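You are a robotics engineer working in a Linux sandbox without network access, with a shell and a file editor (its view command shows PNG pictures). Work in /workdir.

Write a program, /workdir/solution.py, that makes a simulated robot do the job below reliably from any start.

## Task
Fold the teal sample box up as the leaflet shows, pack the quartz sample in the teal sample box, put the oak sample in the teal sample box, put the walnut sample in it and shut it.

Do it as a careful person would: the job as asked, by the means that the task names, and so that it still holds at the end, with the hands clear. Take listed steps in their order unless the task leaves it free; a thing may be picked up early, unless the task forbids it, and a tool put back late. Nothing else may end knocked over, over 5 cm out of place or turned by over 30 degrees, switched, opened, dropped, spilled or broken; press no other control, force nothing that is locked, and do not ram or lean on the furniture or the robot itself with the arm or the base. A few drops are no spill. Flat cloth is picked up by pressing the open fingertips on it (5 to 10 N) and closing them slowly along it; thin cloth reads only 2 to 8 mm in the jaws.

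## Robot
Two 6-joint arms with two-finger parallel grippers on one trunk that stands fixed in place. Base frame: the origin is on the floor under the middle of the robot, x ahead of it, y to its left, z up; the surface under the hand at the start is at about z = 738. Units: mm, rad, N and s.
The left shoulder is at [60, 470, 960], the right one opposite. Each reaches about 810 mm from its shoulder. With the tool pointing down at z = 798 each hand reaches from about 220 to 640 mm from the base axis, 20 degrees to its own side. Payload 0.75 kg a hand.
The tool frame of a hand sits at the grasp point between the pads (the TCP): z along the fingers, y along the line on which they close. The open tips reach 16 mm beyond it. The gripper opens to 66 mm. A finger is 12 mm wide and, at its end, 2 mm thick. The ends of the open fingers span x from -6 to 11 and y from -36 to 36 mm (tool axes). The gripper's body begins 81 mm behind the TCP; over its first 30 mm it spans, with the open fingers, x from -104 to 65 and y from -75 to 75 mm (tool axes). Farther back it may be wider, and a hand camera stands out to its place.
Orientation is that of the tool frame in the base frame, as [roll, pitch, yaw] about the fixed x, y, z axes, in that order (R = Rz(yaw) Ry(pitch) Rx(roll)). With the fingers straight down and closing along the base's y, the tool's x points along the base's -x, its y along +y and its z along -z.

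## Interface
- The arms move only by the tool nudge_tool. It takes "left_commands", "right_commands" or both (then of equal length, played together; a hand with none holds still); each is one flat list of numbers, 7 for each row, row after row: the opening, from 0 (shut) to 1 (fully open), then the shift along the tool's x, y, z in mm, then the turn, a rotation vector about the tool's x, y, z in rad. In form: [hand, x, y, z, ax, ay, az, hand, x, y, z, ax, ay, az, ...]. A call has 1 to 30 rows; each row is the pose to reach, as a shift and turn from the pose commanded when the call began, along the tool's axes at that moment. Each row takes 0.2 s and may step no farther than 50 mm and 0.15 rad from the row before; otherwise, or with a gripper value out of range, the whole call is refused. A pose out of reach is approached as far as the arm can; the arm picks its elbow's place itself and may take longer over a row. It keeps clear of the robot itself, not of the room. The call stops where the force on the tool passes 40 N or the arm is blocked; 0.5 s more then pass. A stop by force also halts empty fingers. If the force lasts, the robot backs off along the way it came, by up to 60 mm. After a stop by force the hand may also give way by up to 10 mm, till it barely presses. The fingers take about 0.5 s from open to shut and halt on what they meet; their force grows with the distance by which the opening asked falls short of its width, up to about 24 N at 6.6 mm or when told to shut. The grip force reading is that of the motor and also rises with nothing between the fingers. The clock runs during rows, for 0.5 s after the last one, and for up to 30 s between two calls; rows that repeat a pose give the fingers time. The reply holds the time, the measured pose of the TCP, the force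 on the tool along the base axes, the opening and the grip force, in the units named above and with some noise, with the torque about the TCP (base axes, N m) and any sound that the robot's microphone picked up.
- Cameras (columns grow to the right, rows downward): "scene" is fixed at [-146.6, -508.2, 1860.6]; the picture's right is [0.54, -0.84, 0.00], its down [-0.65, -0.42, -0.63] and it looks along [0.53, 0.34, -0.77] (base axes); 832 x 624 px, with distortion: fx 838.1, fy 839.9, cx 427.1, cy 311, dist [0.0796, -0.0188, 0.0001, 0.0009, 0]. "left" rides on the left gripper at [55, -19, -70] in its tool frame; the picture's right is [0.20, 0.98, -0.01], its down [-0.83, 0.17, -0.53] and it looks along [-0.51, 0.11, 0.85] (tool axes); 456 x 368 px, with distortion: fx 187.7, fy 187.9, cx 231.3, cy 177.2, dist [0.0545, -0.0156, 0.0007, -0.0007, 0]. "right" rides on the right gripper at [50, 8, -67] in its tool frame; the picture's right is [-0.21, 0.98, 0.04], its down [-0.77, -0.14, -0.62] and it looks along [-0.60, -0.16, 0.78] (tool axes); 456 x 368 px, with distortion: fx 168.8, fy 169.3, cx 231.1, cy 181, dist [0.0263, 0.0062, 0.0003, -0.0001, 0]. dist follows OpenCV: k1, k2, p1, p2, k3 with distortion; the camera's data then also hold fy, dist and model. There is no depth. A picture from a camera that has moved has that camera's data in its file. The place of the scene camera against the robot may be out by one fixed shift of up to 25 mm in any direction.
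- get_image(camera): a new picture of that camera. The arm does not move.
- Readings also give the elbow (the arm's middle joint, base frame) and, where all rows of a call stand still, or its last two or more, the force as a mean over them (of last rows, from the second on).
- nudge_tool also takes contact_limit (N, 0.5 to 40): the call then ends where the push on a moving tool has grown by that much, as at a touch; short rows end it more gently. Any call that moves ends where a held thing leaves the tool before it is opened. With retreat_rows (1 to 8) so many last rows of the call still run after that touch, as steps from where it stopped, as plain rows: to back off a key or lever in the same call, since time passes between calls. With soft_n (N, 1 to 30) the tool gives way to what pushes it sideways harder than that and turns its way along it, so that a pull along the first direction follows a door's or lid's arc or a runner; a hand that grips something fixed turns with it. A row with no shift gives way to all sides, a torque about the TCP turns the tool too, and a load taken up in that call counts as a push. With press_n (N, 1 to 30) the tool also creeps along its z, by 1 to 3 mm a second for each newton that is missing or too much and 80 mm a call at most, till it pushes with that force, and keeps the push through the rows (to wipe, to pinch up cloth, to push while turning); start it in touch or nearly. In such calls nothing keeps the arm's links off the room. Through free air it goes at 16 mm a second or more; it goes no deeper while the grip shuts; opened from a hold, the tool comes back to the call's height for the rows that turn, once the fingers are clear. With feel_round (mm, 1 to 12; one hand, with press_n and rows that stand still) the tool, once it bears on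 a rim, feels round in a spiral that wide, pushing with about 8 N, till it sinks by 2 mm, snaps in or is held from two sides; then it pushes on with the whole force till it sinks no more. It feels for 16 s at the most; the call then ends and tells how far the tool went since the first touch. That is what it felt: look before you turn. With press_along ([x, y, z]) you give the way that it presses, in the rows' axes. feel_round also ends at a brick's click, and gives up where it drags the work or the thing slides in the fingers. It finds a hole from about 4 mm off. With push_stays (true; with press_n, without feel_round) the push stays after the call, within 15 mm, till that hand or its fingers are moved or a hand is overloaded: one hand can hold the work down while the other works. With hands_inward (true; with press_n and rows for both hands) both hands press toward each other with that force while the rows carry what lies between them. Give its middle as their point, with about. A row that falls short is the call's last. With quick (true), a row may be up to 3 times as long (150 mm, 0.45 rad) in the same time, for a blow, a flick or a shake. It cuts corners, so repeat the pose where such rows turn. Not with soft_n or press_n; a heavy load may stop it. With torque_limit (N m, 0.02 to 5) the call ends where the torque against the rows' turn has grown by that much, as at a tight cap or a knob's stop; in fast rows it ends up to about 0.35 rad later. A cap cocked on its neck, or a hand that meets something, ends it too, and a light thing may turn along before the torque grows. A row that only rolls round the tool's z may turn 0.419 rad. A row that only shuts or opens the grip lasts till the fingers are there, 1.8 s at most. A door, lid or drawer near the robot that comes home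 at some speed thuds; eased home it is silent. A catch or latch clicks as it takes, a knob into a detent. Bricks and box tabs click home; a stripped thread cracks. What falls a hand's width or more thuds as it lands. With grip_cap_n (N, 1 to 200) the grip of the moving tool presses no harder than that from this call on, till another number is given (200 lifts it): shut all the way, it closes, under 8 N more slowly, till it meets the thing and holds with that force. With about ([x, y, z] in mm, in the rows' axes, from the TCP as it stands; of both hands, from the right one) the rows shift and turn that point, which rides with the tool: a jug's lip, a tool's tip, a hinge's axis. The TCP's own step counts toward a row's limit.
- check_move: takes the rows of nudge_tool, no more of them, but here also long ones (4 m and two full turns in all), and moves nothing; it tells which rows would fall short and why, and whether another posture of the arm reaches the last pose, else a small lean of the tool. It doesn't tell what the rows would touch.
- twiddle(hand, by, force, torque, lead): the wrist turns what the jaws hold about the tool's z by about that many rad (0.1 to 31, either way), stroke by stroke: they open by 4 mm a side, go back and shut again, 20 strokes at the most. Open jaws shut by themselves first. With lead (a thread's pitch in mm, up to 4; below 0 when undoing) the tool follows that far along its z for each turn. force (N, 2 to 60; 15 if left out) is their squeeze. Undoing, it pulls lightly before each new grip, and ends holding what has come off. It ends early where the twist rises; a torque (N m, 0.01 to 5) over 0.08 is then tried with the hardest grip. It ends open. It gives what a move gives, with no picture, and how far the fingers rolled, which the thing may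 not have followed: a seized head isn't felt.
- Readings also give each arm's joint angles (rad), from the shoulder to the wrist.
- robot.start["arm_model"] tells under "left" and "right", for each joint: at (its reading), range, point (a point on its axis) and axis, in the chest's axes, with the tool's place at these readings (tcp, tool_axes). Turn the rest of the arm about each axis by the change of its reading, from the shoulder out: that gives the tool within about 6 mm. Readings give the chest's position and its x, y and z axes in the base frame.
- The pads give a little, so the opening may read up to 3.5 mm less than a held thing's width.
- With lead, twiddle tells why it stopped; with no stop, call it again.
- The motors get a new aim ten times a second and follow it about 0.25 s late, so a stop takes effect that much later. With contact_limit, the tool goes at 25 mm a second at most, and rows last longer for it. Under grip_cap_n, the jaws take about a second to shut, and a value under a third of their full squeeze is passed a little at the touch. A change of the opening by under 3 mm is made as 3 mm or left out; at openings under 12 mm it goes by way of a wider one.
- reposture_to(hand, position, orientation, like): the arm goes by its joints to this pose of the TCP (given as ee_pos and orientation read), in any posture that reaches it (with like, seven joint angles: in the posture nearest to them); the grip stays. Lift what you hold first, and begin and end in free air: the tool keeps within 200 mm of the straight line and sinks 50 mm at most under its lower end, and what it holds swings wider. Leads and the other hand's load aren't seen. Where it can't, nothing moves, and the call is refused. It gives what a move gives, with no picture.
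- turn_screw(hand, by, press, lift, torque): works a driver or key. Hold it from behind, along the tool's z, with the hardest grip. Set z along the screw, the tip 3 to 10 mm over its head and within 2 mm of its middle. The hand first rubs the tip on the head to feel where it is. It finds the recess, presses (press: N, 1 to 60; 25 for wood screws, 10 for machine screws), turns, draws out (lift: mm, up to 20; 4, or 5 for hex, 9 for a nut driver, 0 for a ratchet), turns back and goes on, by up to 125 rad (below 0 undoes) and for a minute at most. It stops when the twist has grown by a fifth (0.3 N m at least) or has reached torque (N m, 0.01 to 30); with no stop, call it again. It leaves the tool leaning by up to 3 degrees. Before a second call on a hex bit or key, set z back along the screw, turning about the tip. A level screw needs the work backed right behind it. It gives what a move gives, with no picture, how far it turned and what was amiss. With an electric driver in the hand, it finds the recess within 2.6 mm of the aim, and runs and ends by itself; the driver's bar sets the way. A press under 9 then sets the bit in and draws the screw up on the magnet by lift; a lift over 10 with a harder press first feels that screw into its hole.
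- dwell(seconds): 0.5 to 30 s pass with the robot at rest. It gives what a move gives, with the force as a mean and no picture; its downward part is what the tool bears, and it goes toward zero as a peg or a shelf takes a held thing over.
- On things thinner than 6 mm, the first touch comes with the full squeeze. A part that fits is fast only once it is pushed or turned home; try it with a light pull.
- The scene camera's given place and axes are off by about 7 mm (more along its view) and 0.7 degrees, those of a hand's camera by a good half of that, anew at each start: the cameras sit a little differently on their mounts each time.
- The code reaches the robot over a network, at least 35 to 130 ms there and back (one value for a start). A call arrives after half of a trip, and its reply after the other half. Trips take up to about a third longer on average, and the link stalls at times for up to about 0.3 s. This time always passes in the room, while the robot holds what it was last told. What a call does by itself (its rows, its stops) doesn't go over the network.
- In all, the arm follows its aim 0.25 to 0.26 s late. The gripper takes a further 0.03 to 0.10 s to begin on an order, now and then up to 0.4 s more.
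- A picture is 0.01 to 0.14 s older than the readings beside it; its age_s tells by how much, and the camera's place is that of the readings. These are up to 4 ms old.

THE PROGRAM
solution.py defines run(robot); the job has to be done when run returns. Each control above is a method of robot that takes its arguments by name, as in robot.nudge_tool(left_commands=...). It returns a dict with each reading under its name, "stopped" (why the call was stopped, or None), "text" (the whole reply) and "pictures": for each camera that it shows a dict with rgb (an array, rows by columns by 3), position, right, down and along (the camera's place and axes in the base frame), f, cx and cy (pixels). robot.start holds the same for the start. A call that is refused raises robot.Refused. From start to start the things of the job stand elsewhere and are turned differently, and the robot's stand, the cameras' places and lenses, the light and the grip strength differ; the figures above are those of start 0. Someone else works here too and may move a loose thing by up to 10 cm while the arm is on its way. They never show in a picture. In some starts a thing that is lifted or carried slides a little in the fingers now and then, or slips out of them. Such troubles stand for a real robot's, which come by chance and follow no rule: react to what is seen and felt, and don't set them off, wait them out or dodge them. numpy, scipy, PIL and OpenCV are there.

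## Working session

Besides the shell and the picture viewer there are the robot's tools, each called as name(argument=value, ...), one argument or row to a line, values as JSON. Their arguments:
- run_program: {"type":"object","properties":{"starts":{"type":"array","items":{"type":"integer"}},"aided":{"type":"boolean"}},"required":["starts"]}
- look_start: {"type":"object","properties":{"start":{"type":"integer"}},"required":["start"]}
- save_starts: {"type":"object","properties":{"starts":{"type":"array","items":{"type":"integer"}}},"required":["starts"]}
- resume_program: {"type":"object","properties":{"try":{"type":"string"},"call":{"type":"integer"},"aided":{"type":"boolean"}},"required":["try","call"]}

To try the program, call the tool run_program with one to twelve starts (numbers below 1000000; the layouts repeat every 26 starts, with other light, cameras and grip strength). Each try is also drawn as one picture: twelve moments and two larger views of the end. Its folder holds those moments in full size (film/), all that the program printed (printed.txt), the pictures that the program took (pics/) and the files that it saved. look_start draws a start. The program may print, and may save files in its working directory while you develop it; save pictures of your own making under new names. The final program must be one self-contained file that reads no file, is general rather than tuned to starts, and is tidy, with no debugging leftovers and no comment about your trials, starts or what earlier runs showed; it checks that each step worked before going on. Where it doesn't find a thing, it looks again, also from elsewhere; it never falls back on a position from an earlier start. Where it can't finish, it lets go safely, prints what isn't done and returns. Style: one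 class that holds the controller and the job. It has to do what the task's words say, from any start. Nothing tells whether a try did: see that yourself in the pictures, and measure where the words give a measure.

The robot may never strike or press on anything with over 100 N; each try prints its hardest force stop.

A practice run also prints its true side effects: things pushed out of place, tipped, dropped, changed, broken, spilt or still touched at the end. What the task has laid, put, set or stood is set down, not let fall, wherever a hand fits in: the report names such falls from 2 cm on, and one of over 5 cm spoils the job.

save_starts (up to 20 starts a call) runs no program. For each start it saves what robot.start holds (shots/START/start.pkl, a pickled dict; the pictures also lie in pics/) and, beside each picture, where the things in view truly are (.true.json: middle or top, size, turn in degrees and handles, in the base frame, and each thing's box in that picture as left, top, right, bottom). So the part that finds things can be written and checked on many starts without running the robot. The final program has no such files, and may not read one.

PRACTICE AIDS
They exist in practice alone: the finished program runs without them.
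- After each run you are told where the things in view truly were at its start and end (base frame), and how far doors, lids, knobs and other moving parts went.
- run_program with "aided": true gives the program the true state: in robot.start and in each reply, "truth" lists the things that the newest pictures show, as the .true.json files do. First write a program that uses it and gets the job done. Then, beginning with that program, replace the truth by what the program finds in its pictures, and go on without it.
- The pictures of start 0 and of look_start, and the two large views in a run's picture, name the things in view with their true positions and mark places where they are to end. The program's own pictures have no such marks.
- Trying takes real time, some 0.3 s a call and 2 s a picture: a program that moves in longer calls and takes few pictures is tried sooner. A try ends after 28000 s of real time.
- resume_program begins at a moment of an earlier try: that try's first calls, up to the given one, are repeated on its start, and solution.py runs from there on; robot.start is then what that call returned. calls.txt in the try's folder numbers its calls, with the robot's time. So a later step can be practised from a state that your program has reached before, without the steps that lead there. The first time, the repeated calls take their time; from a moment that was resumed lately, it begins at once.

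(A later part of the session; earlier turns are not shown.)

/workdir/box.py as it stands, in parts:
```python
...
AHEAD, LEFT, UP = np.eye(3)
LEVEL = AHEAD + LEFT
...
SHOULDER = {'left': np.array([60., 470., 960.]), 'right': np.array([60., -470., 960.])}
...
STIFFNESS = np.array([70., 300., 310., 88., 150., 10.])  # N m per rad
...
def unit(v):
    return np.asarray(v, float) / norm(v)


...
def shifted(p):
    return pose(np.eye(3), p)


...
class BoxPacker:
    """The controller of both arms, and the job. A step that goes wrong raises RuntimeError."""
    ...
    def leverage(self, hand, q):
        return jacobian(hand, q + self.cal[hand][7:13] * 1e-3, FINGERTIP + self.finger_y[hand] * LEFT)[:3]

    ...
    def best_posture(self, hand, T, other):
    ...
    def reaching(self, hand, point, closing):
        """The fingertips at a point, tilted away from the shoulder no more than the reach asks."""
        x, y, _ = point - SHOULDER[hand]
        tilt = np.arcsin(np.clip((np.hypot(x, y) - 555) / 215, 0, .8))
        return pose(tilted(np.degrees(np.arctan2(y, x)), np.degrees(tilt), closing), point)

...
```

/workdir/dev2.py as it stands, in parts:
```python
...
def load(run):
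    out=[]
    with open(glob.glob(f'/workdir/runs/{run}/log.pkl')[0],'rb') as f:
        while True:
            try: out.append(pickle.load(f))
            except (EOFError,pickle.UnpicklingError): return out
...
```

View /workdir/runs/102_start304/film.png

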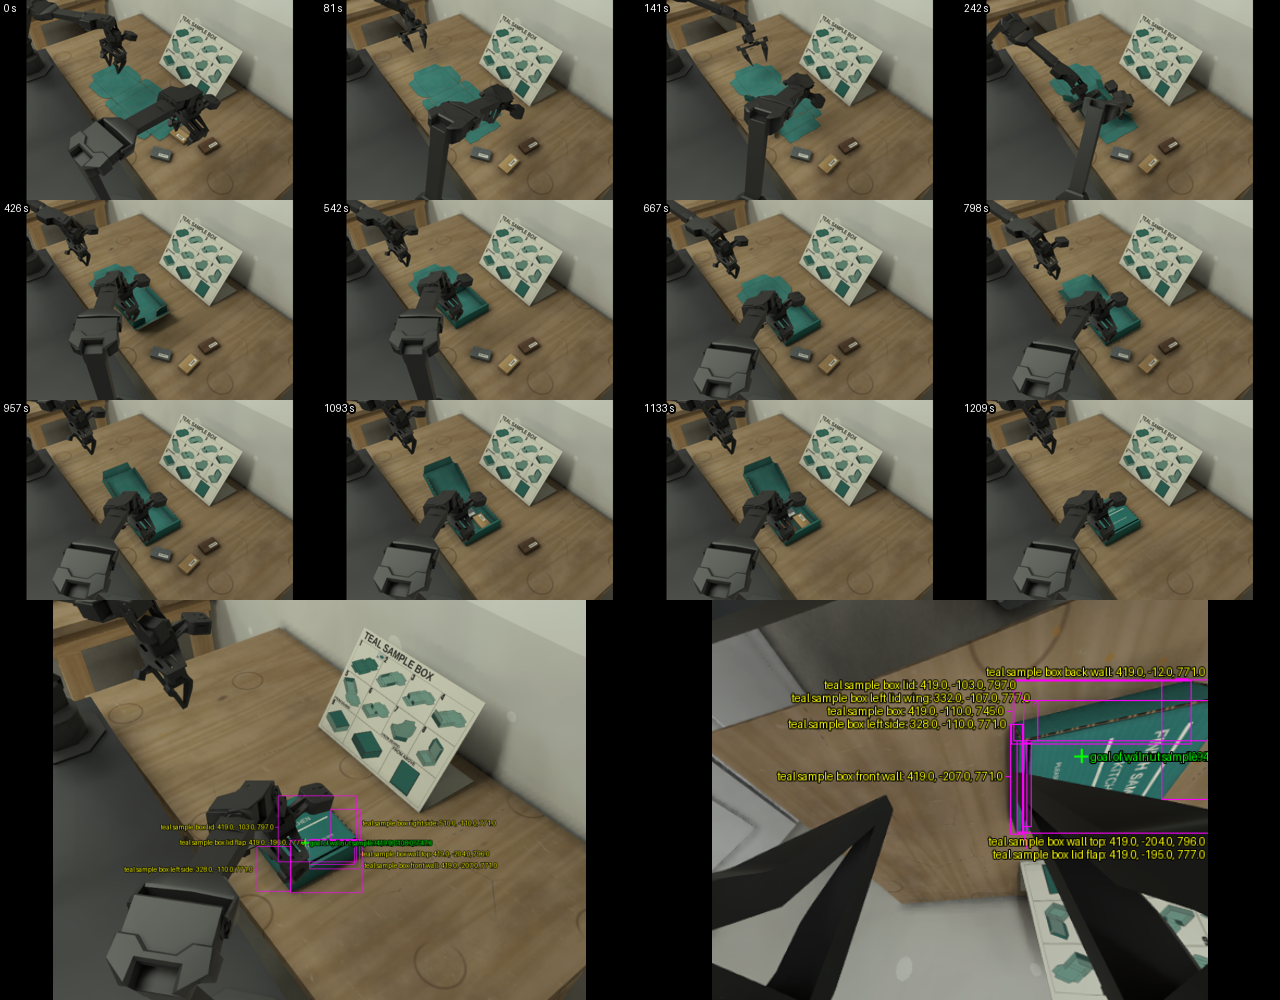

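```bash
cd /workdir && cat > tools/fin.py <<'E'
import sys,glob,cv2,numpy as np
run=sys.argv[1]
tiles=[]
for d in sorted(glob.glob(f'runs/{run}_start*')):
    r=sorted(glob.glob(d+'/pics/*_right.png'),key=lambda p:int(p.split('/')[-1].split('_')[0]))
    a,b=cv2.imread(r[-4]),cv2.imread(r[-2])
    t=np.hstack([cv2.resize(x[20:330,60:400],(255,232),interpolation=cv2.INTER_AREA) for x in (a,b)])
    t=cv2.convertScaleAbs(t,alpha=1.5)
    cv2.putText(t,d.split('start')[1],(4,18),0,.6,(0,255,255),2)
    tiles.append(t)
while len(tiles)%3: tiles.append(0*tiles[0])
cv2.imwrite(f'fin_{run}.png',np.vstack([np.hstack(tiles[i:i+3]) for i in range(0,len(tiles),3)]))
E
python tools/fin.py 102
```

```text
(no output)
```

View /workdir/fin_102.png

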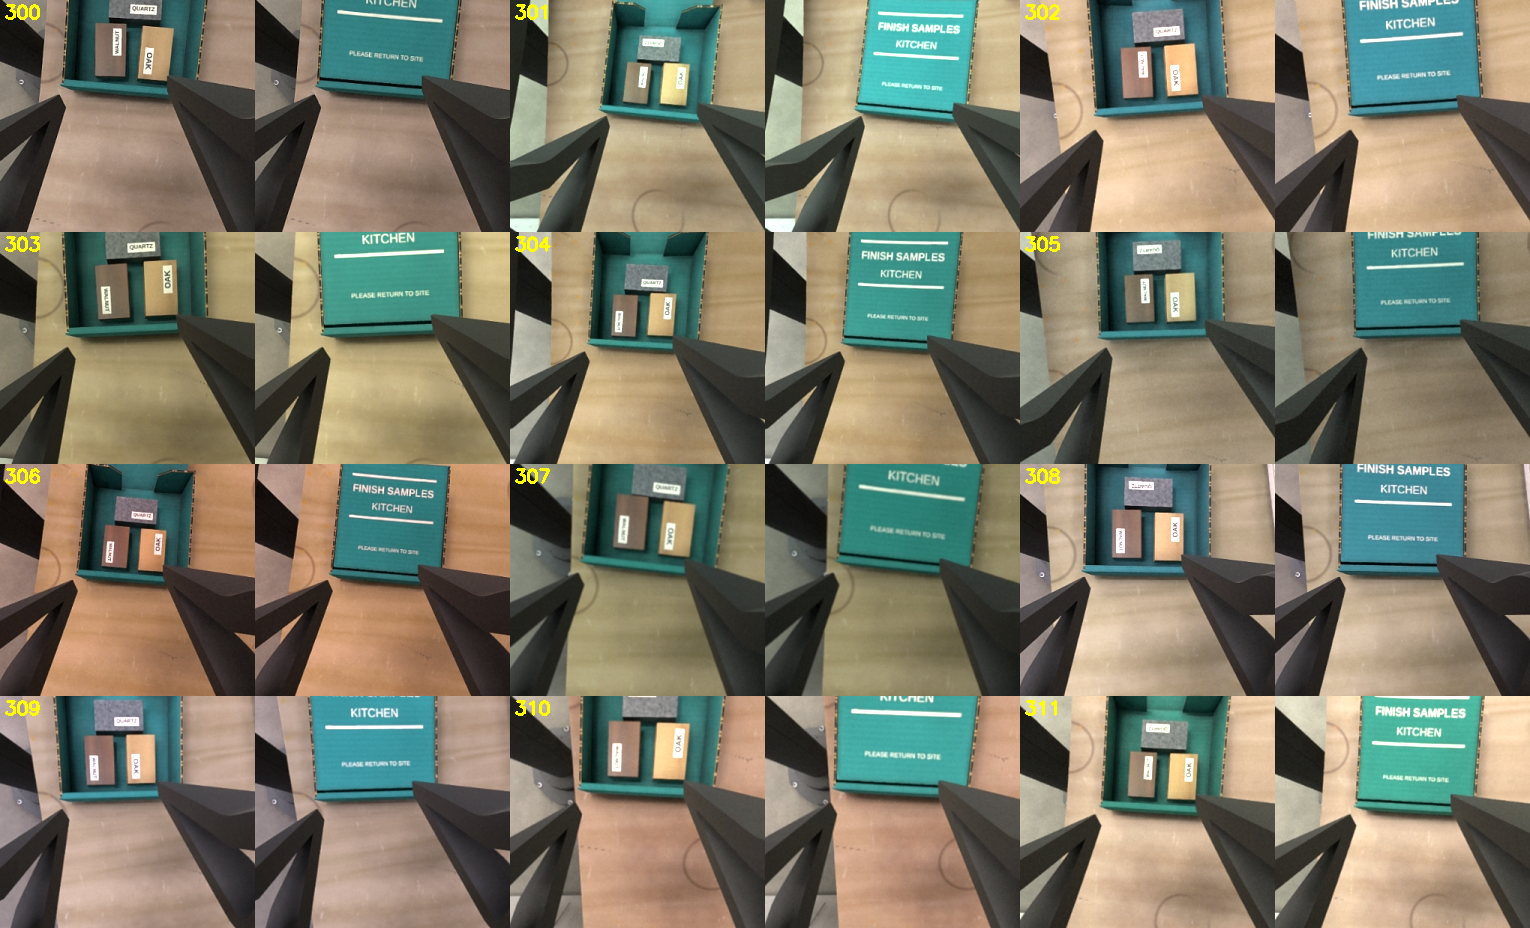

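```bash
cd /workdir; cat tools/fe.py; cat tools/dg.py; cat vf.sh; cat chain.py; M=1 ./vf.sh 101 73 | grep -n -i -B3 -A3 "stopped" | cut -c1-220
```

```text
# fe.py run a b: right/left tip in the base frame, force, and true sample places
from m2 import *
run=sys.argv[1]; a,b=map(int,sys.argv[2:4]); s=BoxPacker(Fake); prev={}; shown={}
for e in load(run)[1:]:
    if e['kind'] not in('move','pic') or not a<=e['n']<=b: continue
    s.last=e['last']; adopt(s,e['state']); out=''
    for h in HANDS:
        p=s.tip(h)[:3,3]-s.box[2,3]*UP; g=s.goal(h)[:3,3]-s.box[2,3]*UP; key=np.r_[p,g,s.width(h),s.pushing[h]/3]
        if h in prev and abs(key-prev[h]).max()<1: continue
        prev[h]=key; out+=' %s(%.0f %.0f %.0f|%.0f %.0f %.0f|P%.0f %.0f %.0f F%.0f %.0f %.0f ft%.0f %.0f %.0f)'%(h[0].upper(),*p,*(p-g),*s.pushing[h],*felt(s,h),*s.last[h+'_ft_force'])
    for t in e['r'].get('truth',[]):
        if t['name'].endswith(' sample'):
            c=apply(s.gauge,t['centre']); n=t['name'][0]
            if n not in shown or norm(shown[n]-c)>2: out+=' %s=(%.0f,%.0f,%.0f y%.0f)'%(n,*(c-s.box[2,3]*UP),t.get('yaw',t.get('turn',0))); shown[n]=c
    B=true_box(e['r'].get('truth',[]))
    if B is not None:
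        B=s.gauge@B; v=np.r_[B[:2,3],np.degrees(np.arctan2(B[1,0],B[0,0]))]
        if 'B' not in shown or abs(v-shown['B']).max()>2: out+=' B=(%.0f,%.0f,%.0f)'%tuple(v); shown['B']=v
    if out: print(e['n'],out.replace('-0 ','0 '),(e['last']['stopped'] or '')[:60])
# dg.py prefixes: table of all drags -> /tmp/drags.pkl
from m2 import *
import os
D=[]
for pre in sys.argv[1:]:
  for d in sorted(glob.glob(f'/workdir/runs/{pre}_*')):
    if not os.path.exists(d+'/log.pkl'): continue
    s=BoxPacker(Fake); cur=None; B=None; last=None
    for e in load(os.path.basename(d))[1:]:
        if e['kind'] not in('move','pic'): continue
        b=true_box(e['r'].get('truth',[])); B=B if b is None else e['state'].get('gauge',np.eye(4))@b
        if e['kind']=='pic':
            if last and b is not None: last['B1']=B; D.append(last); last=None
            continue
        s.last=e['last']; adopt(s,e['state'])
        H=[h for h in HANDS if not s.pushing[h][:2].any() and -18<s.pushing[h][2]<-8 and (s.pushing[h][2]==-13 or s.force[h][2]%1)]
        if cur is None and H and not any(s.jaw.values()): cur=dict(run=d[14:].replace('start',''),n=e['n'],H=H,B0=B,rows=[],fold=dict(s.fold))
        if cur:
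            cur['rows'].append({h:(s.tip(h)[:3,3],s.goal(h)[:3,3],np.array(s.last[h+'_ft_force'])) for h in cur['H']})
            if s.last['stopped'] or not s.pushing[cur['H'][0]].any(): cur['stop']=s.last['stopped']; last,cur=cur,None
pickle.dump(D,open('/tmp/drags.pkl','wb')); print(len(D))
#!/bin/bash
# vf.sh [run]: history of every start of a run (dev2 log); M=1 keeps the marks
r=${1:-$(ls /workdir/runs | sort -V | tail -1)}; for d in $(ls -d /workdir/runs/${r%%_*}_start${2:-*} | sort -V); do echo -n "== $(basename $d): "; if [ -n "$M" ]; then cat $d/log.txt; else sed -E 's/\[[0-9]+\] //g' $d/log.txt; fi; echo; done
import sys; sys.path.insert(0,'/workdir')
from dev2 import *
@guarded
def run(s): s.run()
1:== 101_start73: cal0.95 cal0.96 parko slid-1/-1 to(449,10,0) slidelr cal0.97 [62] poke-31 Ls?:31 [85] to(419,0,0) slidelr drag: [101] Ls:88 [130] preRs:6 [151] poke+22 Rs:83 [187] Rs:89 [214] Rfe:88 [232] Lfe:87 [250] 
```

```bash
cd /workdir && M=1 ./vf.sh 101 73; M=1 ./vf.sh 101 207; cat tools/dh.py; cd tools; python dg.py 099 100 101; python - <<'E'
import pickle,numpy as np
D=pickle.load(open('/tmp/drags.pkl','rb'))
for d in D:
    if d['fold']['front wall']>80 and d['run'].startswith('101'):
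        print(d['run'],d['n'],'STOP' if d['stop'] else '')
        for h in d['H']:
            r=d['rows']; print('   ',h[0],r[0][h][1][:2].round(),'->',r[-1][h][1][:2].round(),' '.join('(%.0f %.0f %.0f)'%tuple(x[h][2]) for x in r))
E
```

```text
== 101_start73: cal0.95 cal0.96 parko slid-1/-1 to(449,10,0) slidelr cal0.97 [62] poke-31 Ls?:31 [85] to(419,0,0) slidelr drag: [101] Ls:88 [130] preRs:6 [151] poke+22 Rs:83 [187] Rs:89 [214] Rfe:88 [232] Lfe:87 [250] poke+6 fw:37/45,wt13/6 [279] to(419,0,0) slidelr drag: [297] (313 left tool) (319 heard: click, click) roll_front:fw90,wt92 [343] Rbe:93 [361] Lbe:87 [379] Lbe:94 [397] to(415,-105,0) slidelr <401 ! drag: stopped in row 7 (left hand): the force on the tool passed its limit at 40 N> drag?: [415] to(415,-105,0) slidelr drag: [436] preRw:1/5 [457] poke+16 Rw:98 [492] preLw:2/6 [513] poke-42 Lw?:40/42 [536] Lw:98/95 [564] poke+28 flap:62/58 [593] lift_lid:bw16,1,Lw98/90 [615] raise_back:bw33/30,lid0/3 [637] : [646] put_inq slid2/3 put_inq: [673] put_ino slid-4/-1 put_ino: [701] put_inw slid1/-0 put_inw: [729] tuck_lid:bw87,100/93,flap62/86,X+3 [774] <774 ! The box is folded, packed and shut.> END 774 
== 101_start207: cal0.99 cal0.98 parkq slid0/-2 to(419,0,0) slidelr to(419,0,0) slidelr cal0.99 [76] poke+24 Ls:87 [111] preRs:11 [132] Rs:82 [161] Rs:89 [188] Rfe:90 [206] Lfe:88 [224] poke+3 fw:44,wt9 [253] (273 heard: click, click) roll_front:fw92,wt92/90 [298] Rbe:92 [316] Lbe:90 [334] to(415,-105,0) slidelr <338 ! drag: stopped in row 7 (left hand): the force on the tool passed its limit at 40 N> drag?: [352] to(415,-105,0) slidelr drag: [373] preRw:3 [394] poke+20 Rw:98 [429] preLw:2/6 [450] poke-42 Lw?:40 [473] Lw:93 [501] poke+26 flap:58 [530] lift_lid:bw14,2 [552] raise_back:bw32,lid0 [574] : [583] put_inq slid-1/-0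 put_inq: [610] put_ino slid-0/1 put_ino: [637] put_inw slid-1/-2 put_inw: [664] tuck_lid:bw85,99/93,flap58/87,X+3 [709] <709 ! The box is folded, packed and shut.> END 709 
from m2 import *
D=pickle.load(open('/tmp/drags.pkl','rb')); A=[]
for d in D:
    if d['run']=='100_247' and d['n']<150: continue
    for h in d['H']:
        (p0,g0,f0),(p1,g1,f1),(pe,ge,fe)=(d['rows'][i][h] for i in (0,1,-1)); r=(p0-SHOULDER[h])*LEVEL; mv=(ge-g0)*LEVEL
        slip=(apply(inv(d['B1']),pe)-apply(inv(d['B0']),p0))*LEVEL
        A.append([h=='left',norm(r),f0[2],norm(f1),bool(d['stop']),mv@unit(r),norm(mv),norm(slip),(p0-g0)[2],len(d['rows']),norm((pe-ge)[:2]),norm((apply(d['B1']@inv(d['B0']),g0)-ge)[:2])])
        if d['stop'] and h in d['stop']: print(d['run'],d['n'],h,np.round(A[-1][1:3]),end='; ')
A=np.array(A,float); print()
for h in (1,0):
    for a,b in ((0,300),(300,350),(350,400),(400,450),(450,500),(500,570),(570,700)):
        m=(A[:,0]==h)&(A[:,1]>=a)&(A[:,1]<b); o=m&(A[:,4]==0)
        if o.any(): print('LR'[1-h],a,'n',m.sum(),'stops',int(A[m,4].sum()),'fz %.0f fmove %.0f/%.0f move %.0f slip %.1f/%.0f lagz %.1f calls %.1f tipmiss %.1f miss %.1f'%(A[m,2].mean(),A[o,3].mean(),A[o,3].max(),A[o,6].mean(),np.median(A[o,7]),A[o,7].max(),A[m,8].mean(),A[o,9].mean(),np.median(A[o,10]),np.median(A[o,11])))
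153
101_0 393 
    l [396. 247.] -> [390. 145.] (3 -1 16) (-4 8 12) (-4 9 13) (-0 5 15) (-1 7 13) (4 3 14) (-6 6 5)
    r [404. -58.] -> [ 390. -160.] (2 1 21) (6 10 9) (4 10 9) (4 12 8) (3 11 9) (-2 9 10) (0 2 1)
101_0 508 
    l [396. 153.] -> [438. 146.] (3 -3 16) (-11 7 16) (-11 7 14) (-10 4 12) (-1 -0 8)
    r [ 402. -152.] -> [ 421. -158.] (-1 1 19) (-11 -4 18) (-10 -4 16) (-8 -0 17) (-5 -2 6)
101_0 573 
    l [439. 148.] -> [390. 145.] (5 -4 15) (8 -4 8) (9 -2 8) (9 -1 9) (6 4 7) (8 4 6) (2 0 4) (1 -0 3) (0 -0 -3)
    r [ 424. -157.] -> [ 390. -160.] (1 0 19) (9 4 7) (9 2 10) (9 3 11) (10 4 10) (7 0 10) (7 -0 12) (8 -0 11) (-2 -2 -2)
101_16 294 
    l [402. 240.] -> [394. 250.] (-2 2 19) (6 -7 8) (5 -6 7) (4 -5 8) (2 -6 8) (6 -8 6) (4 -8 9) (4 -10 9) (3 -3 -4)
    r [409. -65.] -> [394. -55.] (1 1 17) (6 1 7) (9 5 9) (0 -3 5) (-3 -4 4) (1 2 7) (-5 -3 5) (-5 -2 5) (-2 -1 -2)
101_16 369 
    l [400. 248.] -> [390. 145.] (0 -1 15) (-3 10 18) (-3 11 18) (3 7 16) (0 10 14) (0 0 8)
    r [405. -57.] -> [ 390. -160.] (-4 -3 20) (5 10 9) (4 10 11) (3 10 11) (1 6 11) (-2 -2 -2)
101_19 333 
    l [385. 246.] -> [390. 145.] (5 -2 14) (-6 10 17) (-4 10 12) (-3 7 11) (-2 3 4)
    r [399. -59.] -> [ 390. -160.] (4 4 19) (5 10 11) (4 10 10) (2 8 7) (3 2 0)
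101_207 337 STOP
    l [405. 248.] -> [398. 184.] (0 0 15) (6 -7 1)
    r [408. -57.] -> [ 393. -121.] (3 3 18) (-6 -6 2)
101_207 355 
    l [399. 183.] -> [390. 145.] (-0 0 17) (-4 12 19) (-2 10 13) (-1 12 16) (6 7 14) (5 9 15) (4 10 14) (5 9 14) (0 1 8)
    r [ 396. -122.] -> [ 390. -160.] (2 3 20) (4 8 8) (0 6 10) (3 8 11) (-1 3 9) (-2 3 8) (1 1 13) (-2 -2 9) (2 3 -3)
101_227 355 
    l [399. 249.] -> [394. 250.] (0 1 15) (8 -4 4) (5 -3 6) (7 -4 7) (6 -3 8) (6 -2 -5)
    r [408. -56.] -> [394. -55.] (-0 2 20) (10 7 8) (8 3 6) (10 4 8) (12 5 8) (-2 -2 -2)
101_227 427 
    l [398. 250.] -> [390. 145.] (-1 0 14) (-4 11 17) (-2 10 14) (2 8 13) (0 9 14) (-4 4 4)
    r [406. -55.] -> [ 390. -160.] (2 3 18) (5 10 11) (2 9 9) (0 8 10) (1 7 11) (-2 -1 -3)
101_244 356 
    l [395. 245.] -> [390. 145.] (-1 -0 16) (-3 9 16) (-3 10 16) (2 9 16) (2 5 10) (2 4 13) (2 3 13) (4 0 15) (2 -1 9)
    r [399. -60.] -> [ 390. -160.] (4 4 16) (4 10 10) (2 8 9) (0 7 12) (-0 3 9) (2 7 11) (2 5 8) (2 1 7) (0 -0 -3)
101_246 438 
    l [366. 239.] -> [375. 141.] (1 -0 16) (-5 12 17) (-3 14 16) (-2 11 14) (1 10 14) (6 5 15) (-0 2 8)
    r [412. -63.] -> [ 407. -162.] (-3 -4 20) (4 8 10) (3 8 11) (3 8 10) (-1 6 12) (0 5 11) (0 -1 -1)
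101_246 478 
    l [381. 145.] -> [375. 141.] (-1 2 18) (7 -3 8) (3 -2 -3)
    r [ 420. -157.] -> [ 407. -162.] (3 3 22) (10 5 7) (4 4 -4)
101_247 371 
    l [396. 252.] -> [394. 250.] (2 -0 14) (5 -2 10) (6 -0 10) (7 -1 10) (10 -2 7) (8 1 8) (1 -0 -0)
    r [411. -53.] -> [394. -55.] (0 0 18) (12 7 7) (11 7 8) (12 5 8) (11 3 9) (11 2 8) (3 5 -2)
101_247 408 
    l [395. 251.] -> [390. 145.] (1 0 15) (-5 10 16) (-4 10 13) (0 9 12) (1 6 15) (-2 2 3)
    r [408. -54.] -> [ 390. -160.] (1 2 21) (6 11 9) (6 10 10) (-1 6 11) (-1 6 7) (-2 -2 -1)
101_247 482 
    l [395. 150.] -> [390. 145.] (1 -0 16) (4 2 10) (6 2 13) (8 2 13) (5 7 14) (5 7 12) (7 7 12) (6 10 13) (1 0 1)
    r [ 404. -155.] -> [ 390. -160.] (0 0 20) (10 7 6) (10 5 8) (10 4 8) (10 3 8) (7 -1 10) (8 -0 9) (4 -2 7) (1 2 -2)
101_290 349 
    l [399. 240.] -> [394. 250.] (1 -1 18) (7 -8 8) (4 -7 8) (4 -8 9) (4 -8 8) (1 -9 9) (1 -7 9) (-1 -6 6) (-0 -1 -1)
    r [408. -65.] -> [394. -55.] (6 7 14) (10 7 5) (9 2 8) (-2 -2 1) (-2 -2 1) (-5 -2 3) (-6 -4 2) (4 8 6) (4 4 -3)
101_290 388 
    l [394. 248.] -> [390. 145.] (1 -1 18) (-3 10 18) (-2 11 16) (1 12 15) (3 5 13) (2 7 14) (5 3 15) (4 4 15) (-0 -1 5)
    r [400. -56.] -> [ 390. -160.] (2 4 20) (5 12 8) (3 11 10) (1 9 10) (-2 4 6) (-2 1 7) (-1 2 8) (0 0 9) (0 -2 -2)
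101_290 465 
    l [392. 146.] -> [435. 130.] (2 -2 16) (-11 9 17) (-11 10 15) (-10 10 16) (-3 3 10)
    r [ 402. -159.] -> [ 435. -175.] (3 2 16) (-12 -3 20) (-13 -4 19) (-11 1 16) (-6 -4 8)
101_290 526 
    l [434. 131.] -> [390. 145.] (0 -1 19) (9 -6 9) (9 -5 10) (1 -0 -3)
    r [ 434. -174.] -> [ 390. -160.] (-5 -3 19) (10 4 6) (10 2 7) (5 3 -3)
101_35 313 
    l [391. 235.] -> [390. 145.] (2 -1 16) (-4 10 16) (-2 10 16) (-0 8 12) (-2 3 4)
    r [397. -70.] -> [ 390. -160.] (-0 0 22) (4 8 8) (2 10 11) (-3 4 11) (3 2 -1)
101_49 343 
    l [390. 245.] -> [390. 145.] (0 -1 16) (-5 11 18) (-0 9 14) (2 9 15) (2 6 14) (1 8 13) (4 3 11) (2 6 14) (-3 3 5)
    r [406. -60.] -> [ 390. -160.] (3 5 19) (5 9 10) (2 9 11) (2 9 12) (-0 4 5) (-4 1 8) (2 4 12) (1 3 13) (0 -1 -0)
101_49 441 
    l [394. 145.] -> [390. 145.] (1 -2 18) (6 -4 6) (8 -6 6) (7 -5 7) (5 -5 -2)
    r [ 405. -160.] -> [ 390. -160.] (-3 -2 20) (10 5 9) (10 4 9) (10 4 10) (2 2 -3)
101_73 400 STOP
    l [399. 252.] -> [400. 197.] (0 -2 17) (4 -7 3)
    r [408. -53.] -> [ 396. -109.] (1 1 18) (-7 -6 1)
101_73 418 
    l [402. 197.] -> [390. 145.] (-1 0 19) (-3 10 16) (-1 11 15) (2 11 13) (-0 11 14) (2 11 14) (9 6 15) (10 7 15) (-1 2 7)
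    r [ 401. -108.] -> [ 390. -160.] (-2 -1 22) (5 9 9) (5 9 12) (1 6 12) (-2 4 15) (-2 4 13) (1 4 13) (-3 1 11) (-4 -2 1)
```

```bash
cd /workdir/tools; python dg.py 08 09 10; python dh.py; python - <<'E'
from m2 import *
s=BoxPacker(Fake); s.box=shifted(740*UP)
for y in (250,175,60,-45):
    p=np.array([395.,y,741.]); T=s.reaching('left',p,70); q=s.best_posture('left',T,None)
    J=s.leverage('left',q); C=J@np.diag(1e-3/STIFFNESS)@J.T; r=unit((p-SHOULDER['left'])*LEVEL)
    print(y,round(norm((p-SHOULDER['left'])[:2])),'Czz %.2f  Czy/Czz %.2f  Czr/Czz %.2f'%(C[2,2],-C[2,1]/C[2,2],C[2]@r/C[2,2]),np.round(C,2).tolist())
D=pickle.load(open('/tmp/drags.pkl','rb'))
for d in D:
    if d['fold']['front wall']>80 and 'left' in d['H']:
        r=d['rows']; a,b=r[0]['left'][1],r[-1]['left'][1]
        if (a-b)[1]>70 or d['stop']: print(d['run'],d['n'],a[:2].round(),b[:2].round(),r[0]['left'][2].round(),r[1]['left'][2].round(),(d['stop'] or '')[:30])
E
```

```text
0

250 401 Czz 0.65  Czy/Czz 0.47  Czr/Czz 0.86 [[1.53, 0.66, 0.47], [0.66, 2.1, -0.31], [0.47, -0.31, 0.65]]
175 446 Czz 0.81  Czy/Czz 0.50  Czr/Czz 0.75 [[1.96, 1.04, 0.46], [1.04, 2.22, -0.41], [0.46, -0.41, 0.81]]
60 529 Czz 1.15  Czy/Czz 0.46  Czr/Czz 0.59 [[3.0, 1.73, 0.43], [1.73, 2.3, -0.53], [0.43, -0.53, 1.15]]
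-45 614 Czz 1.63  Czy/Czz 0.45  Czr/Czz 0.54 [[4.25, 2.24, 0.48], [2.24, 2.26, -0.74], [0.48, -0.74, 1.63]]Traceback (most recent call last):
  File "/workdir/tools/dh.py", line 13, in <module>
    m=(A[:,0]==h)&(A[:,1]>=a)&(A[:,1]<b); o=m&(A[:,4]==0)
       ~^^^^^
IndexError: too many indices for array: array is 1-dimensional, but 2 were indexed
```

```bash
cd /workdir/tools; python dg.py 086 087 089 090 091 092 093 094 095 096 097 098 099 100 101; python dh.py; python - <<'E'
from m2 import *
D=pickle.load(open('/tmp/drags.pkl','rb'))
for d in D:
    if d['fold']['front wall']>80 and 'left' in d['H']:
        r=d['rows']; a,b=r[0]['left'][1],r[-1]['left'][1]
        if (a-b)[1]>70 or d['stop']: print(d['run'],d['n'],a[:2].round(),b[:2].round(),r[0]['left'][2].round(),r[1]['left'][2].round(),(r[1]['left'][0]-r[1]['left'][1]).round(),(d['stop'] or '')[:30])
E
python fe.py 101_start73 397 416;  python fe.py 101_start207 334 353
```

```text
242
087_20 46 left [271.  26.]; 087_20 61 left [273.  26.]; 095_246 95 left [338.  21.]; 099_271 405 left [401.  17.]; 100_227 99 left [233.  23.]; 100_227 114 left [233.  30.]; 100_227 129 left [240.  28.]; 100_261 48 left [277.  20.]; 101_207 337 left [410.  15.]; 101_73 400 left [402.  17.]; 
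L 0 n 12 stops 6 fz 22 fmove 24/29 move 241 slip 15.9/46 lagz 0.8 calls 8.0 tipmiss 4.8 miss 20.2
L 300 n 13 stops 1 fz 20 fmove 24/31 move 137 slip 9.4/31 lagz 0.7 calls 6.0 tipmiss 2.8 miss 10.4
L 350 n 58 stops 0 fz 18 fmove 21/30 move 66 slip 4.0/43 lagz 0.3 calls 6.6 tipmiss 2.3 miss 5.1
L 400 n 97 stops 3 fz 18 fmove 15/26 move 55 slip 4.7/34 lagz 0.1 calls 5.7 tipmiss 1.9 miss 3.7
L 450 n 54 stops 0 fz 17 fmove 15/29 move 19 slip 1.5/22 lagz 0.0 calls 4.8 tipmiss 1.8 miss 2.6
L 500 n 1 stops 0 fz 19 fmove 14/14 move 46 slip 7.0/7 lagz 1.1 calls 4.0 tipmiss 3.1 miss 7.8
L 570 n 1 stops 0 fz 14 fmove 10/10 move 226 slip 19.1/19 lagz -0.4 calls 9.0 tipmiss 2.4 miss 16.8
R 350 n 3 stops 0 fz 17 fmove 20/26 move 124 slip 9.8/16 lagz 0.9 calls 7.0 tipmiss 1.1 miss 7.9
R 400 n 2 stops 0 fz 15 fmove 24/24 move 146 slip 12.7/16 lagz -0.2 calls 7.0 tipmiss 2.2 miss 13.6
R 450 n 86 stops 0 fz 19 fmove 15/28 move 20 slip 5.0/20 lagz 1.0 calls 4.8 tipmiss 1.9 miss 6.0
R 500 n 115 stops 6 fz 17 fmove 13/17 move 63 slip 9.8/49 lagz 1.3 calls 6.4 tipmiss 2.7 miss 9.4
R 570 n 25 stops 4 fz 16 fmove 13/18 move 162 slip 28.1/66 lagz 2.6 calls 6.8 tipmiss 2.4 miss 25.3
086_17 465 [395. 246.] [390. 145.] [-3.  2. 19.] [-4. 13. 21.] [ 7. 10.  0.] 
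086_21 396 [401. 248.] [390. 145.] [-1.  1. 20.] [-3. 11. 20.] [ 7. 11.  0.] 
086_23 410 [391. 244.] [390. 145.] [-2. -0. 17.] [-3. 11. 18.] [7. 9. 0.] 
086_3 407 [397. 252.] [390. 145.] [ 3. -1. 13.] [-4. 11. 18.] [ 5.  8. -1.] 
086_32 371 [402. 251.] [390. 145.] [ 2. -2. 17.] [-5. 10. 18.] [ 2.  7. -0.] 
086_4 453 [396. 238.] [390. 145.] [-2.  1. 18.] [-4. 11. 20.] [8. 9. 1.] 
087_15 349 [393. 250.] [390. 145.] [ 1. -2. 16.] [-5. 11. 18.] [6. 8. 0.] 
087_20 387 [396. 251.] [390. 145.] [ 1. -1. 16.] [-4. 10. 17.] [ 5.  9. -0.] 
087_22 362 [400. 257.] [390. 145.] [-0.  1. 16.] [-3. 10. 15.] [ 6.  8. -1.] 
087_24 430 [395. 249.] [390. 145.] [ 1. -1. 15.] [-4. 11. 20.] [ 8. 10. -0.] 
087_25 401 [397. 249.] [390. 145.] [ 1. -0. 17.] [-6. 12. 20.] [6. 8. 0.] 
087_44 432 [392. 249.] [390. 145.] [-4.  3. 17.] [-5. 13. 21.] [ 8. 10. -0.] 
095_100 441 [397. 249.] [390. 145.] [ 1. -2. 17.] [-4. 10. 17.] [ 6.  9. -1.] 
095_225 411 [354. 222.] [375. 106.] [-0.  1. 15.] [-6. 13. 20.] [ 7. 10.  1.] 
095_246 502 [374. 240.] [375. 141.] [-0.  0. 19.] [-4. 14. 21.] [ 7. 11.  0.] 
099_271 405 [396. 250.] [398. 218.] [ 0. -0. 17.] [ 4. -3.  0.] [0. 0. 0.] stopped in row 5 (left hand): 
099_52 457 [398. 251.] [390. 145.] [-2.  1. 14.] [-2.  9. 14.] [ 4.  9. -2.] 
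100_18 406 [397. 247.] [390. 145.] [ 2. -2. 15.] [-3. 10. 17.] [ 7.  8. -0.] 
100_222 403 [393. 248.] [390. 145.] [-5.  3. 20.] [-6. 12. 22.] [ 8. 11.  1.] 
100_227 457 [396. 265.] [390. 145.] [ 2. -1. 19.] [-4. 10. 17.] [ 4.  7. -1.] 
100_247 529 [397. 249.] [390. 145.] [-0. -2. 16.] [-4. 10. 16.] [ 5.  7. -1.] 
100_250 429 [396. 250.] [390. 145.] [ 2. -2. 17.] [-4. 11. 21.] [ 9. 10. -0.] 
100_253 319 [391. 250.] [390. 145.] [ 2. -1. 17.] [-5. 12. 19.] [ 7. 10. -0.] 
100_261 413 [399. 252.] [390. 145.] [ 2. -2. 14.] [-4. 14. 21.] [ 7. 10.  0.] 
100_28 413 [396. 247.] [390. 145.] [ 2. -1. 19.] [-4. 10. 18.] [7. 8. 1.] 
100_288 397 [396. 250.] [390. 145.] [ 2. -1. 17.] [-5. 11. 17.] [ 4.  8. -1.] 
100_38 521 [395. 249.] [390. 145.] [ 1. -1. 19.] [-5. 11. 20.] [ 7.  9. -0.] 
100_50 541 [400. 247.] [390. 145.] [-1.  1. 16.] [-4.  9. 16.] [ 5.  6. -1.] 
101_0 393 [396. 247.] [390. 145.] [ 3. -1. 16.] [-4.  8. 12.] [ 1.  3. -0.] 
101_16 369 [400. 248.] [390. 145.] [ 0. -1. 15.] [-3. 10. 18.] [7. 8. 0.] 
101_19 333 [385. 246.] [390. 145.] [ 5. -2. 14.] [-6. 10. 17.] [ 5.  7. -1.] 
101_207 337 [405. 248.] [398. 184.] [ 0.  0. 15.] [ 6. -7.  1.] [0. 0. 0.] stopped in row 7 (left hand): 
101_227 427 [398. 250.] [390. 145.] [-1.  0. 14.] [-4. 11. 17.] [ 7.  9. -1.] 
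101_244 356 [395. 245.] [390. 145.] [-1. -0. 16.] [-3.  9. 16.] [5. 8. 0.] 
101_246 438 [366. 239.] [375. 141.] [ 1. -0. 16.] [-5. 12. 17.] [ 6. 10.  1.] 
101_247 408 [395. 251.] [390. 145.] [ 1.  0. 15.] [-5. 10. 16.] [ 3.  7. -1.] 
101_290 388 [394. 248.] [390. 145.] [ 1. -1. 18.] [-3. 10. 18.] [9. 8. 2.] 
101_35 313 [391. 235.] [390. 145.] [ 2. -1. 16.] [-4. 10. 16.] [ 7.  7. -0.] 
101_49 343 [390. 245.] [390. 145.] [ 0. -1. 16.] [-5. 11. 18.] [7. 7. 0.] 
101_73 400 [399. 252.] [400. 197.] [ 0. -2. 17.] [ 4. -7.  3.] [0. 0. 0.] stopped in row 7 (left hand): 
397  L(273 227 199|0 0 -1|P0 0 0 F-2 1 4 ft5 -5 -2) R(285 -173 200|0 0 0|P0 0 0 F-2 -3 1 ft5 7 -1) q=(578,-256,9 y20) o=(395,-314,9 y-155) w=(481,-398,9 y-151) B=(429,2,1) 
398  L(398 251 71|-1 0 -1|P0 0 0 F4 -2 -4 ft-6 4 2) R(408 -54 70|-1 -1 -1|P0 0 0 F1 1 -2 ft-8 -9 1) 
399  L(398 252 3|-1 0 1|P0 0 0 F6 -4 -22 ft-1 1 8) R(408 -53 4|0 0 2|P0 0 0 F5 5 -18 ft-1 -1 6) 
400  L(398 252 2|-1 0 1|P0 0 -11 F3 -2 -24 ft0 -2 17) R(409 -53 3|0 0 2|P0 0 -17 F1 1 -23 ft1 1 18) 
401  L(400 197 2|0 0 0|P0 -3 -11 F0 0 -3 ft4 -7 3) R(396 -109 6|0 0 0|P0 -3 -17 F0 0 -3 ft-7 -6 1) B=(424,-51,-0) stopped in row 7 (left hand): the force on the tool passed i
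402  L(400 198 3|0 1 0|P0 0 0 F1 -2 -3 ft-4 2 3) R(395 -105 7|-1 4 2|P0 0 0 F0 -2 -1 ft5 6 -3) 
403  L(403 203 140|2 6 -0|P0 0 0 F-2 -1 12 ft2 -2 -4) 
404  R(397 -106 138|0 3 -2|P0 0 0 F-1 -2 6 ft0 0 -5) B=(425,-54,-0) 
405  L(401 198 142|1 1 2|P0 0 0 F-1 0 7 ft3 -2 -2) 
406  R(399 -107 145|2 2 5|P0 0 0 F0 -1 1 ft9 8 -1) 
407  L(403 267 169|-1 0 -1|P0 0 0 F1 0 1 ft8 -1 -1) R(415 -113 170|0 0 0|P0 0 0 F1 1 -1 ft10 5 -1) 
410  L(275 228 199|0 1 -1|P0 0 0 F-2 1 6 ft4 -5 -1) R(287 -172 200|0 0 -0|P0 0 0 F-3 -2 6 ft4 6 -0) 
416  L(401 196 71|-1 -1 -1|P0 0 0 F2 -1 -2 ft-5 4 3) R(400 -108 70|-1 0 -1|P0 0 0 F2 2 -1 ft-6 -7 1) 
334  L(278 228 200|0 0 -0|P0 0 0 F-3 2 4 ft4 -6 -1) R(277 -172 200|0 0 0|P0 0 0 F-2 -3 2 ft4 7 0) q=(419,-425,8 y-174) o=(528,-357,8 y161) w=(364,-316,8 y-45) B=(430,-2,0) 
335  L(403 249 70|-1 1 -1|P0 0 0 F4 -2 -1 ft-7 3 1) R(407 -57 70|0 -1 -1|P0 0 0 F1 0 -1 ft-8 -9 -1) 
336  L(405 249 2|0 1 0|P0 0 0 F4 -3 -19 ft0 0 5) R(408 -58 3|0 -1 1|P0 0 0 F4 5 -16 ft2 3 8) 
337  L(405 249 2|1 1 0|P0 0 -11 F1 -1 -20 ft0 0 15) R(408 -58 3|1 -1 1|P0 0 -17 F0 1 -22 ft3 3 18) 
338  L(398 184 2|0 0 0|P0 -3 -11 F0 0 -3 ft6 -7 1) R(393 -121 5|0 0 0|P0 -3 -17 F0 0 -3 ft-6 -6 2) B=(420,-66,-1) stopped in row 7 (left hand): the force on the tool passed i
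339  L(401 189 2|3 4 1|P0 0 0 F0 -3 -4 ft-2 1 2) R(392 -119 6|-1 2 1|P0 0 0 F1 -1 1 ft-3 -2 -2) 
340  L(401 191 139|3 7 -1|P0 0 0 F-1 -2 11 ft0 -1 -5) 
341  R(394 -118 139|1 2 -1|P0 0 0 F-2 -3 8 ft0 1 -4) 
342  L(398 186 141|0 1 1|P0 0 0 F0 -1 8 ft1 -1 -5) 
343  R(395 -119 141|2 1 1|P0 0 0 F-1 -1 6 ft4 4 -4) 
344  L(410 263 170|1 0 -0|P0 0 0 F1 0 1 ft8 -1 -1) R(413 -117 170|0 0 -0|P0 0 0 F1 1 -2 ft8 4 -2) 
347  L(280 226 200|0 -1 -0|P0 0 0 F-2 3 -1 ft6 -6 -0) R(283 -173 200|-1 0 0|P0 0 0 F-3 -4 4 ft4 6 -0) 
353  L(400 184 71|1 1 -0|P0 0 0 F3 -2 -4 ft-7 5 0) R(395 -122 71|-1 -1 -1|P0 0 0 F2 2 -1 ft-7 -7 1) 
```

```bash
cd /workdir; cat dev2.py; cat tools/ed.py
```

```text
"""logging wrapper round box.BoxPacker"""
import pickle,os,sys,traceback,glob
import box
from box import *
np.set_printoptions(linewidth=200,suppress=True,precision=1)
SHORT={'near side':'Ls','far side':'Rs','near front ear':'Lfe','far front ear':'Rfe','near back ear':'Lbe','far back ear':'Rbe','front wall':'fw','wall top':'wt','inner wall':'iw','back wall':'bw','lid':'lid','near wing':'Lw','far wing':'Rw','flap':'flap','base':'base'}
LONG={v:k for k,v in SHORT.items()}
def angles(r): return {SHORT[t['name'][16:].replace('left','near').replace('right','far').replace('lid ','')]:t['now'] for t in r.get('truth',[]) if 'now' in t}
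def true_box(things):
    th={t['name'][16:]:t for t in things if t['name'].startswith('teal')}
    M={'':(0,0),'left side':(-91.5,0),'right side':(91.5,0),'front wall':(0,-96.5),'back wall':(0,96.6)}; ks=[k for k in M if k in th]
    if len(ks)<2: return None
    A=np.array([[*M[k],0] for k in ks]); B=np.array([th[k].get('pivot',th[k]['centre']) for k in ks]); a=A-A.mean(0); b=B-B.mean(0)
    y=np.arctan2((a[:,0]*b[:,1]-a[:,1]*b[:,0]).sum(),(a[:,:2]*b[:,:2]).sum())
    return pose(rot_z(y),B.mean(0)-rot_z(y)@A.mean(0))
def load(run):
    out=[]
    with open(glob.glob(f'/workdir/runs/{run}/log.pkl')[0],'rb') as f:
        while True:
            try: out.append(pickle.load(f))
            except (EOFError,pickle.UnpicklingError): return out
def adopt(s,state):
    state=dict(state); old=state.pop('table',None); s.__dict__.update(state)
    if old is not None: s.bare=np.zeros(GRID.shape[:2],bool); s.bare[10:10+old.shape[0],:old.shape[1]]=old>0
def felt(s,h):
    q=s.joints(h); bend=min((p+SAG*gravity(h,q)-q for p in postures(h,s.cmd[h])),key=norm); w=1/np.array([.25,3.9,2.3,.35,1.,.06])
    return np.linalg.lstsq(s.leverage(h,q).T*1e-3*w[:,None],STIFFNESS*bend*w,rcond=None)[0]
MAPS=('bare','covered','void','strange')
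class X(BoxPacker):
    calls=0; tag=''; gauge=np.eye(4); pending=None
    def __init__(s,robot):
        super().__init__(robot); s.f=open('log.pkl','wb'); s.m=open('marks.pkl','wb'); s.txt=open('log.txt','w'); s.seen={}; s.things={}; s.old={}; s.where={}
        pickle.dump(dict(kind='start',r=robot.start),s.f)
        box.print=lambda *a:s.say(f'<{s.calls} !',re.sub(r' \(the readings.*|; the comm.*','',str(a[0]))[:150]+'>')
    def say(s,*a): print(*a,file=s.txt,flush=True,end=' ')
    def state(s,*also): return {k:v for k,v in s.__dict__.items() if k in also or k not in('robot','f','m','txt','last','outline','mesh',*MAPS,'pending','things','seen','where')}
    def flush(s):
        if s.pending: pickle.dump(dict(s.pending,state=s.state()),s.f); s.f.flush(); s.pending=None
    def send(s):
        try: super().send()
        finally: s.flush()
    def call(s,control,**a):
        s.flush()
        try: r=super().call(control,**a)
        finally: s.calls+=1
        pic=control=='get_image'; s.pending=dict(kind='pic' if pic else 'move',r=r,last=s.last if pic else r,n=s.calls,cam=a.get('camera'))
        if control!='nudge_tool': s.flush()
        else: s.things={}
        s.seen.update(angles(r)); s.things.update({t['name']:t for t in r.get('truth',[])})
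        for n in SLOTS:
            t=s.things.get(n+' sample')
            if t:
                c=np.array(t['centre'])
                if n in s.where and not s.carrying and norm(c-s.where[n])>12: s.say(f'({s.calls} {n} moved {norm(c-s.where[n]):.0f})')
                s.where[n]=c
        for l in r['text'].split('\n'):
            if 'heard' in l or 'leant' in l: s.say(f'({s.calls} {l[:60]})')
        if r['stopped'] and 'left the tool' in r['stopped']: s.say(f'({s.calls} left tool)')
        return r
    def attempt(s,step,*a):
        s.tag={'start_fold':'pre','fold_flat':'','fold_ear':''}.get(step.__name__,step.__name__)+(SHORT.get(a[0],a[0][0]) if a and isinstance(a[0],str) else '')
        if step.__name__ in('park','put_in'): s.say(s.tag)
        ok=super().attempt(step,*a)
        if not ok: s.tag+='?'
        return ok
    def calibrate(s,*a):
        f=super().calibrate(*a); B=true_box(s.things.values())
        if B is not None: s.gauge=s.box@inv(B)
        s.say(f'cal{f:.2f}'); return f
    def slid(s,name,grip):
        d=super().slid(name,grip); t=s.things.get(name+' sample'); T=s.tip('right')@grip
        s.say('slid%s'%('%.0f'%(d@T[:3,0]) if d.any() else '-')+('/%.0f'%((apply(s.gauge,t['centre'])-T[:3,3])@T[:3,0])+(' tilt%.0f'%t['tilt'] if (t.get('tilt') or 0)>3 else '') if t else '')); return d
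    def slide(s,w): s.say('slide'+''.join(h[0] for h in w)); super().slide(w)
    def fetch(s,n): s.say('fetch(%.0f,%.0f)'%tuple(s.samples[n][:2,3]),[(h[0],*np.int32(A[:2,3]).tolist(),*np.int32(B[:2,3]).tolist()) for c,h,A,B in sorted(s.pushes(n),key=lambda o:o[0])[:1]]); super().fetch(n); s.say('at(%.0f,%.0f)'%tuple(s.samples[n][:2,3]))
    def drag(s,T): s.say('to(%.0f,%.0f,%.0f)'%(*T[:2,3],np.degrees(T[1,0]))); super().drag(T)
    def lift_edge(s,*a):
        i=s.void.sum(); r=super().lift_edge(*a); s.say('edge' if s.void.sum()>i else 'poke%s%.0f'%('+' if r else '-',s.seen.get(s.tag,0))); return r
    def measure(s,views,hinges):
        pickle.dump(dict(kind='measure',n=s.calls,hinges=hinges,state=s.state(),last=s.last),s.f)
        u=super().measure(views,hinges); B=true_box(s.things.values()); D=inv(s.gauge@B)@s.box if B is not None else np.eye(4); out=[]
        for n in PANELS:
            k=SHORT[n]; t=s.seen.get(k); v=s.fold[n]
            if k=='wt' and t is not None: t=(t+s.seen.get('iw',t))/2
            if k in('iw','base'): continue
            if n in hinges: out.append((k if k not in s.tag else '')+f'{v:.0f}'+(f'/{t:.0f}' if t is not None and abs(t-v)>2.5 else ''))
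            elif t is not None and abs(t-v)>6 and abs(t-s.old.get(k,0))>2 and t>0: out.append(f'{k}{v:.0f}/{t:.0f}')
            if t is not None: s.old[k]=t
        out+=[f'{k}{v:+.0f}' for k,v in zip('XYA',(D[0,3],D[1,3],150*D[1,0])) if abs(v)>3]+[f'u{1000*u:.0f}']*int(u>.004)
        s.say(s.tag+':'+','.join(out)); s.tag=''; s.mark(); return u
    def mark(s):
        pickle.dump(dict(kind='mark',last={k:v for k,v in s.last.items() if k not in('pictures','truth')},state=s.state(*MAPS),n=s.calls),s.m); s.m.flush(); s.say(f'[{s.calls}]')
    def place_blank(s): super().place_blank(); s.mark()
    def restore(s,run):
        E=[]
        for d in glob.glob(f'/workdir/runs/{run}*'):
            with open(d+('/marks.pkl' if os.path.exists(d+'/marks.pkl') else '/log.pkl'),'rb') as f:
                with contextlib.suppress(EOFError):
                    while True: E+=[e for e in [pickle.load(f)] if e['kind']=='mark']
        e=min(E,key=lambda e:sum(abs(np.array(e['last'][k])-s.last[k]).sum() for k in ('left_ee_pos','right_ee_pos'))+.3*abs(e['last']['t']-s.last['t']))
        adopt(s,e['state']); s.say('restored',e['n'])
def guarded(job):
    def run(robot):
        if 'left' not in robot.start.get('pictures',{}) or 'right' not in robot.start['pictures']:
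            robot.start['pictures']=pickle.load(open('/workdir/shots/0/start.pkl','rb'))['pictures']
        s=X(robot)
        try: job(s)
        except Exception as e: s.say('EXC',repr(e)[:300],[(f.name,f.lineno) for f in traceback.extract_tb(e.__traceback__)][1:])
        s.flush(); s.say('END',s.calls)
    return run
class Ed:
    def __init__(s,p='/workdir/box.py'): s.p=p; s.t=open(p).read()
    def __call__(s,a,b):
        assert s.t.count(a)==1,(s.t.count(a),a)
        s.t=s.t.replace(a,b); open(s.p,'w').write(s.t)
    def between(s,a,z,b): i=s.t.index(a); s(s.t[i:s.t.index(z,i)],b)
rep=Ed()
```

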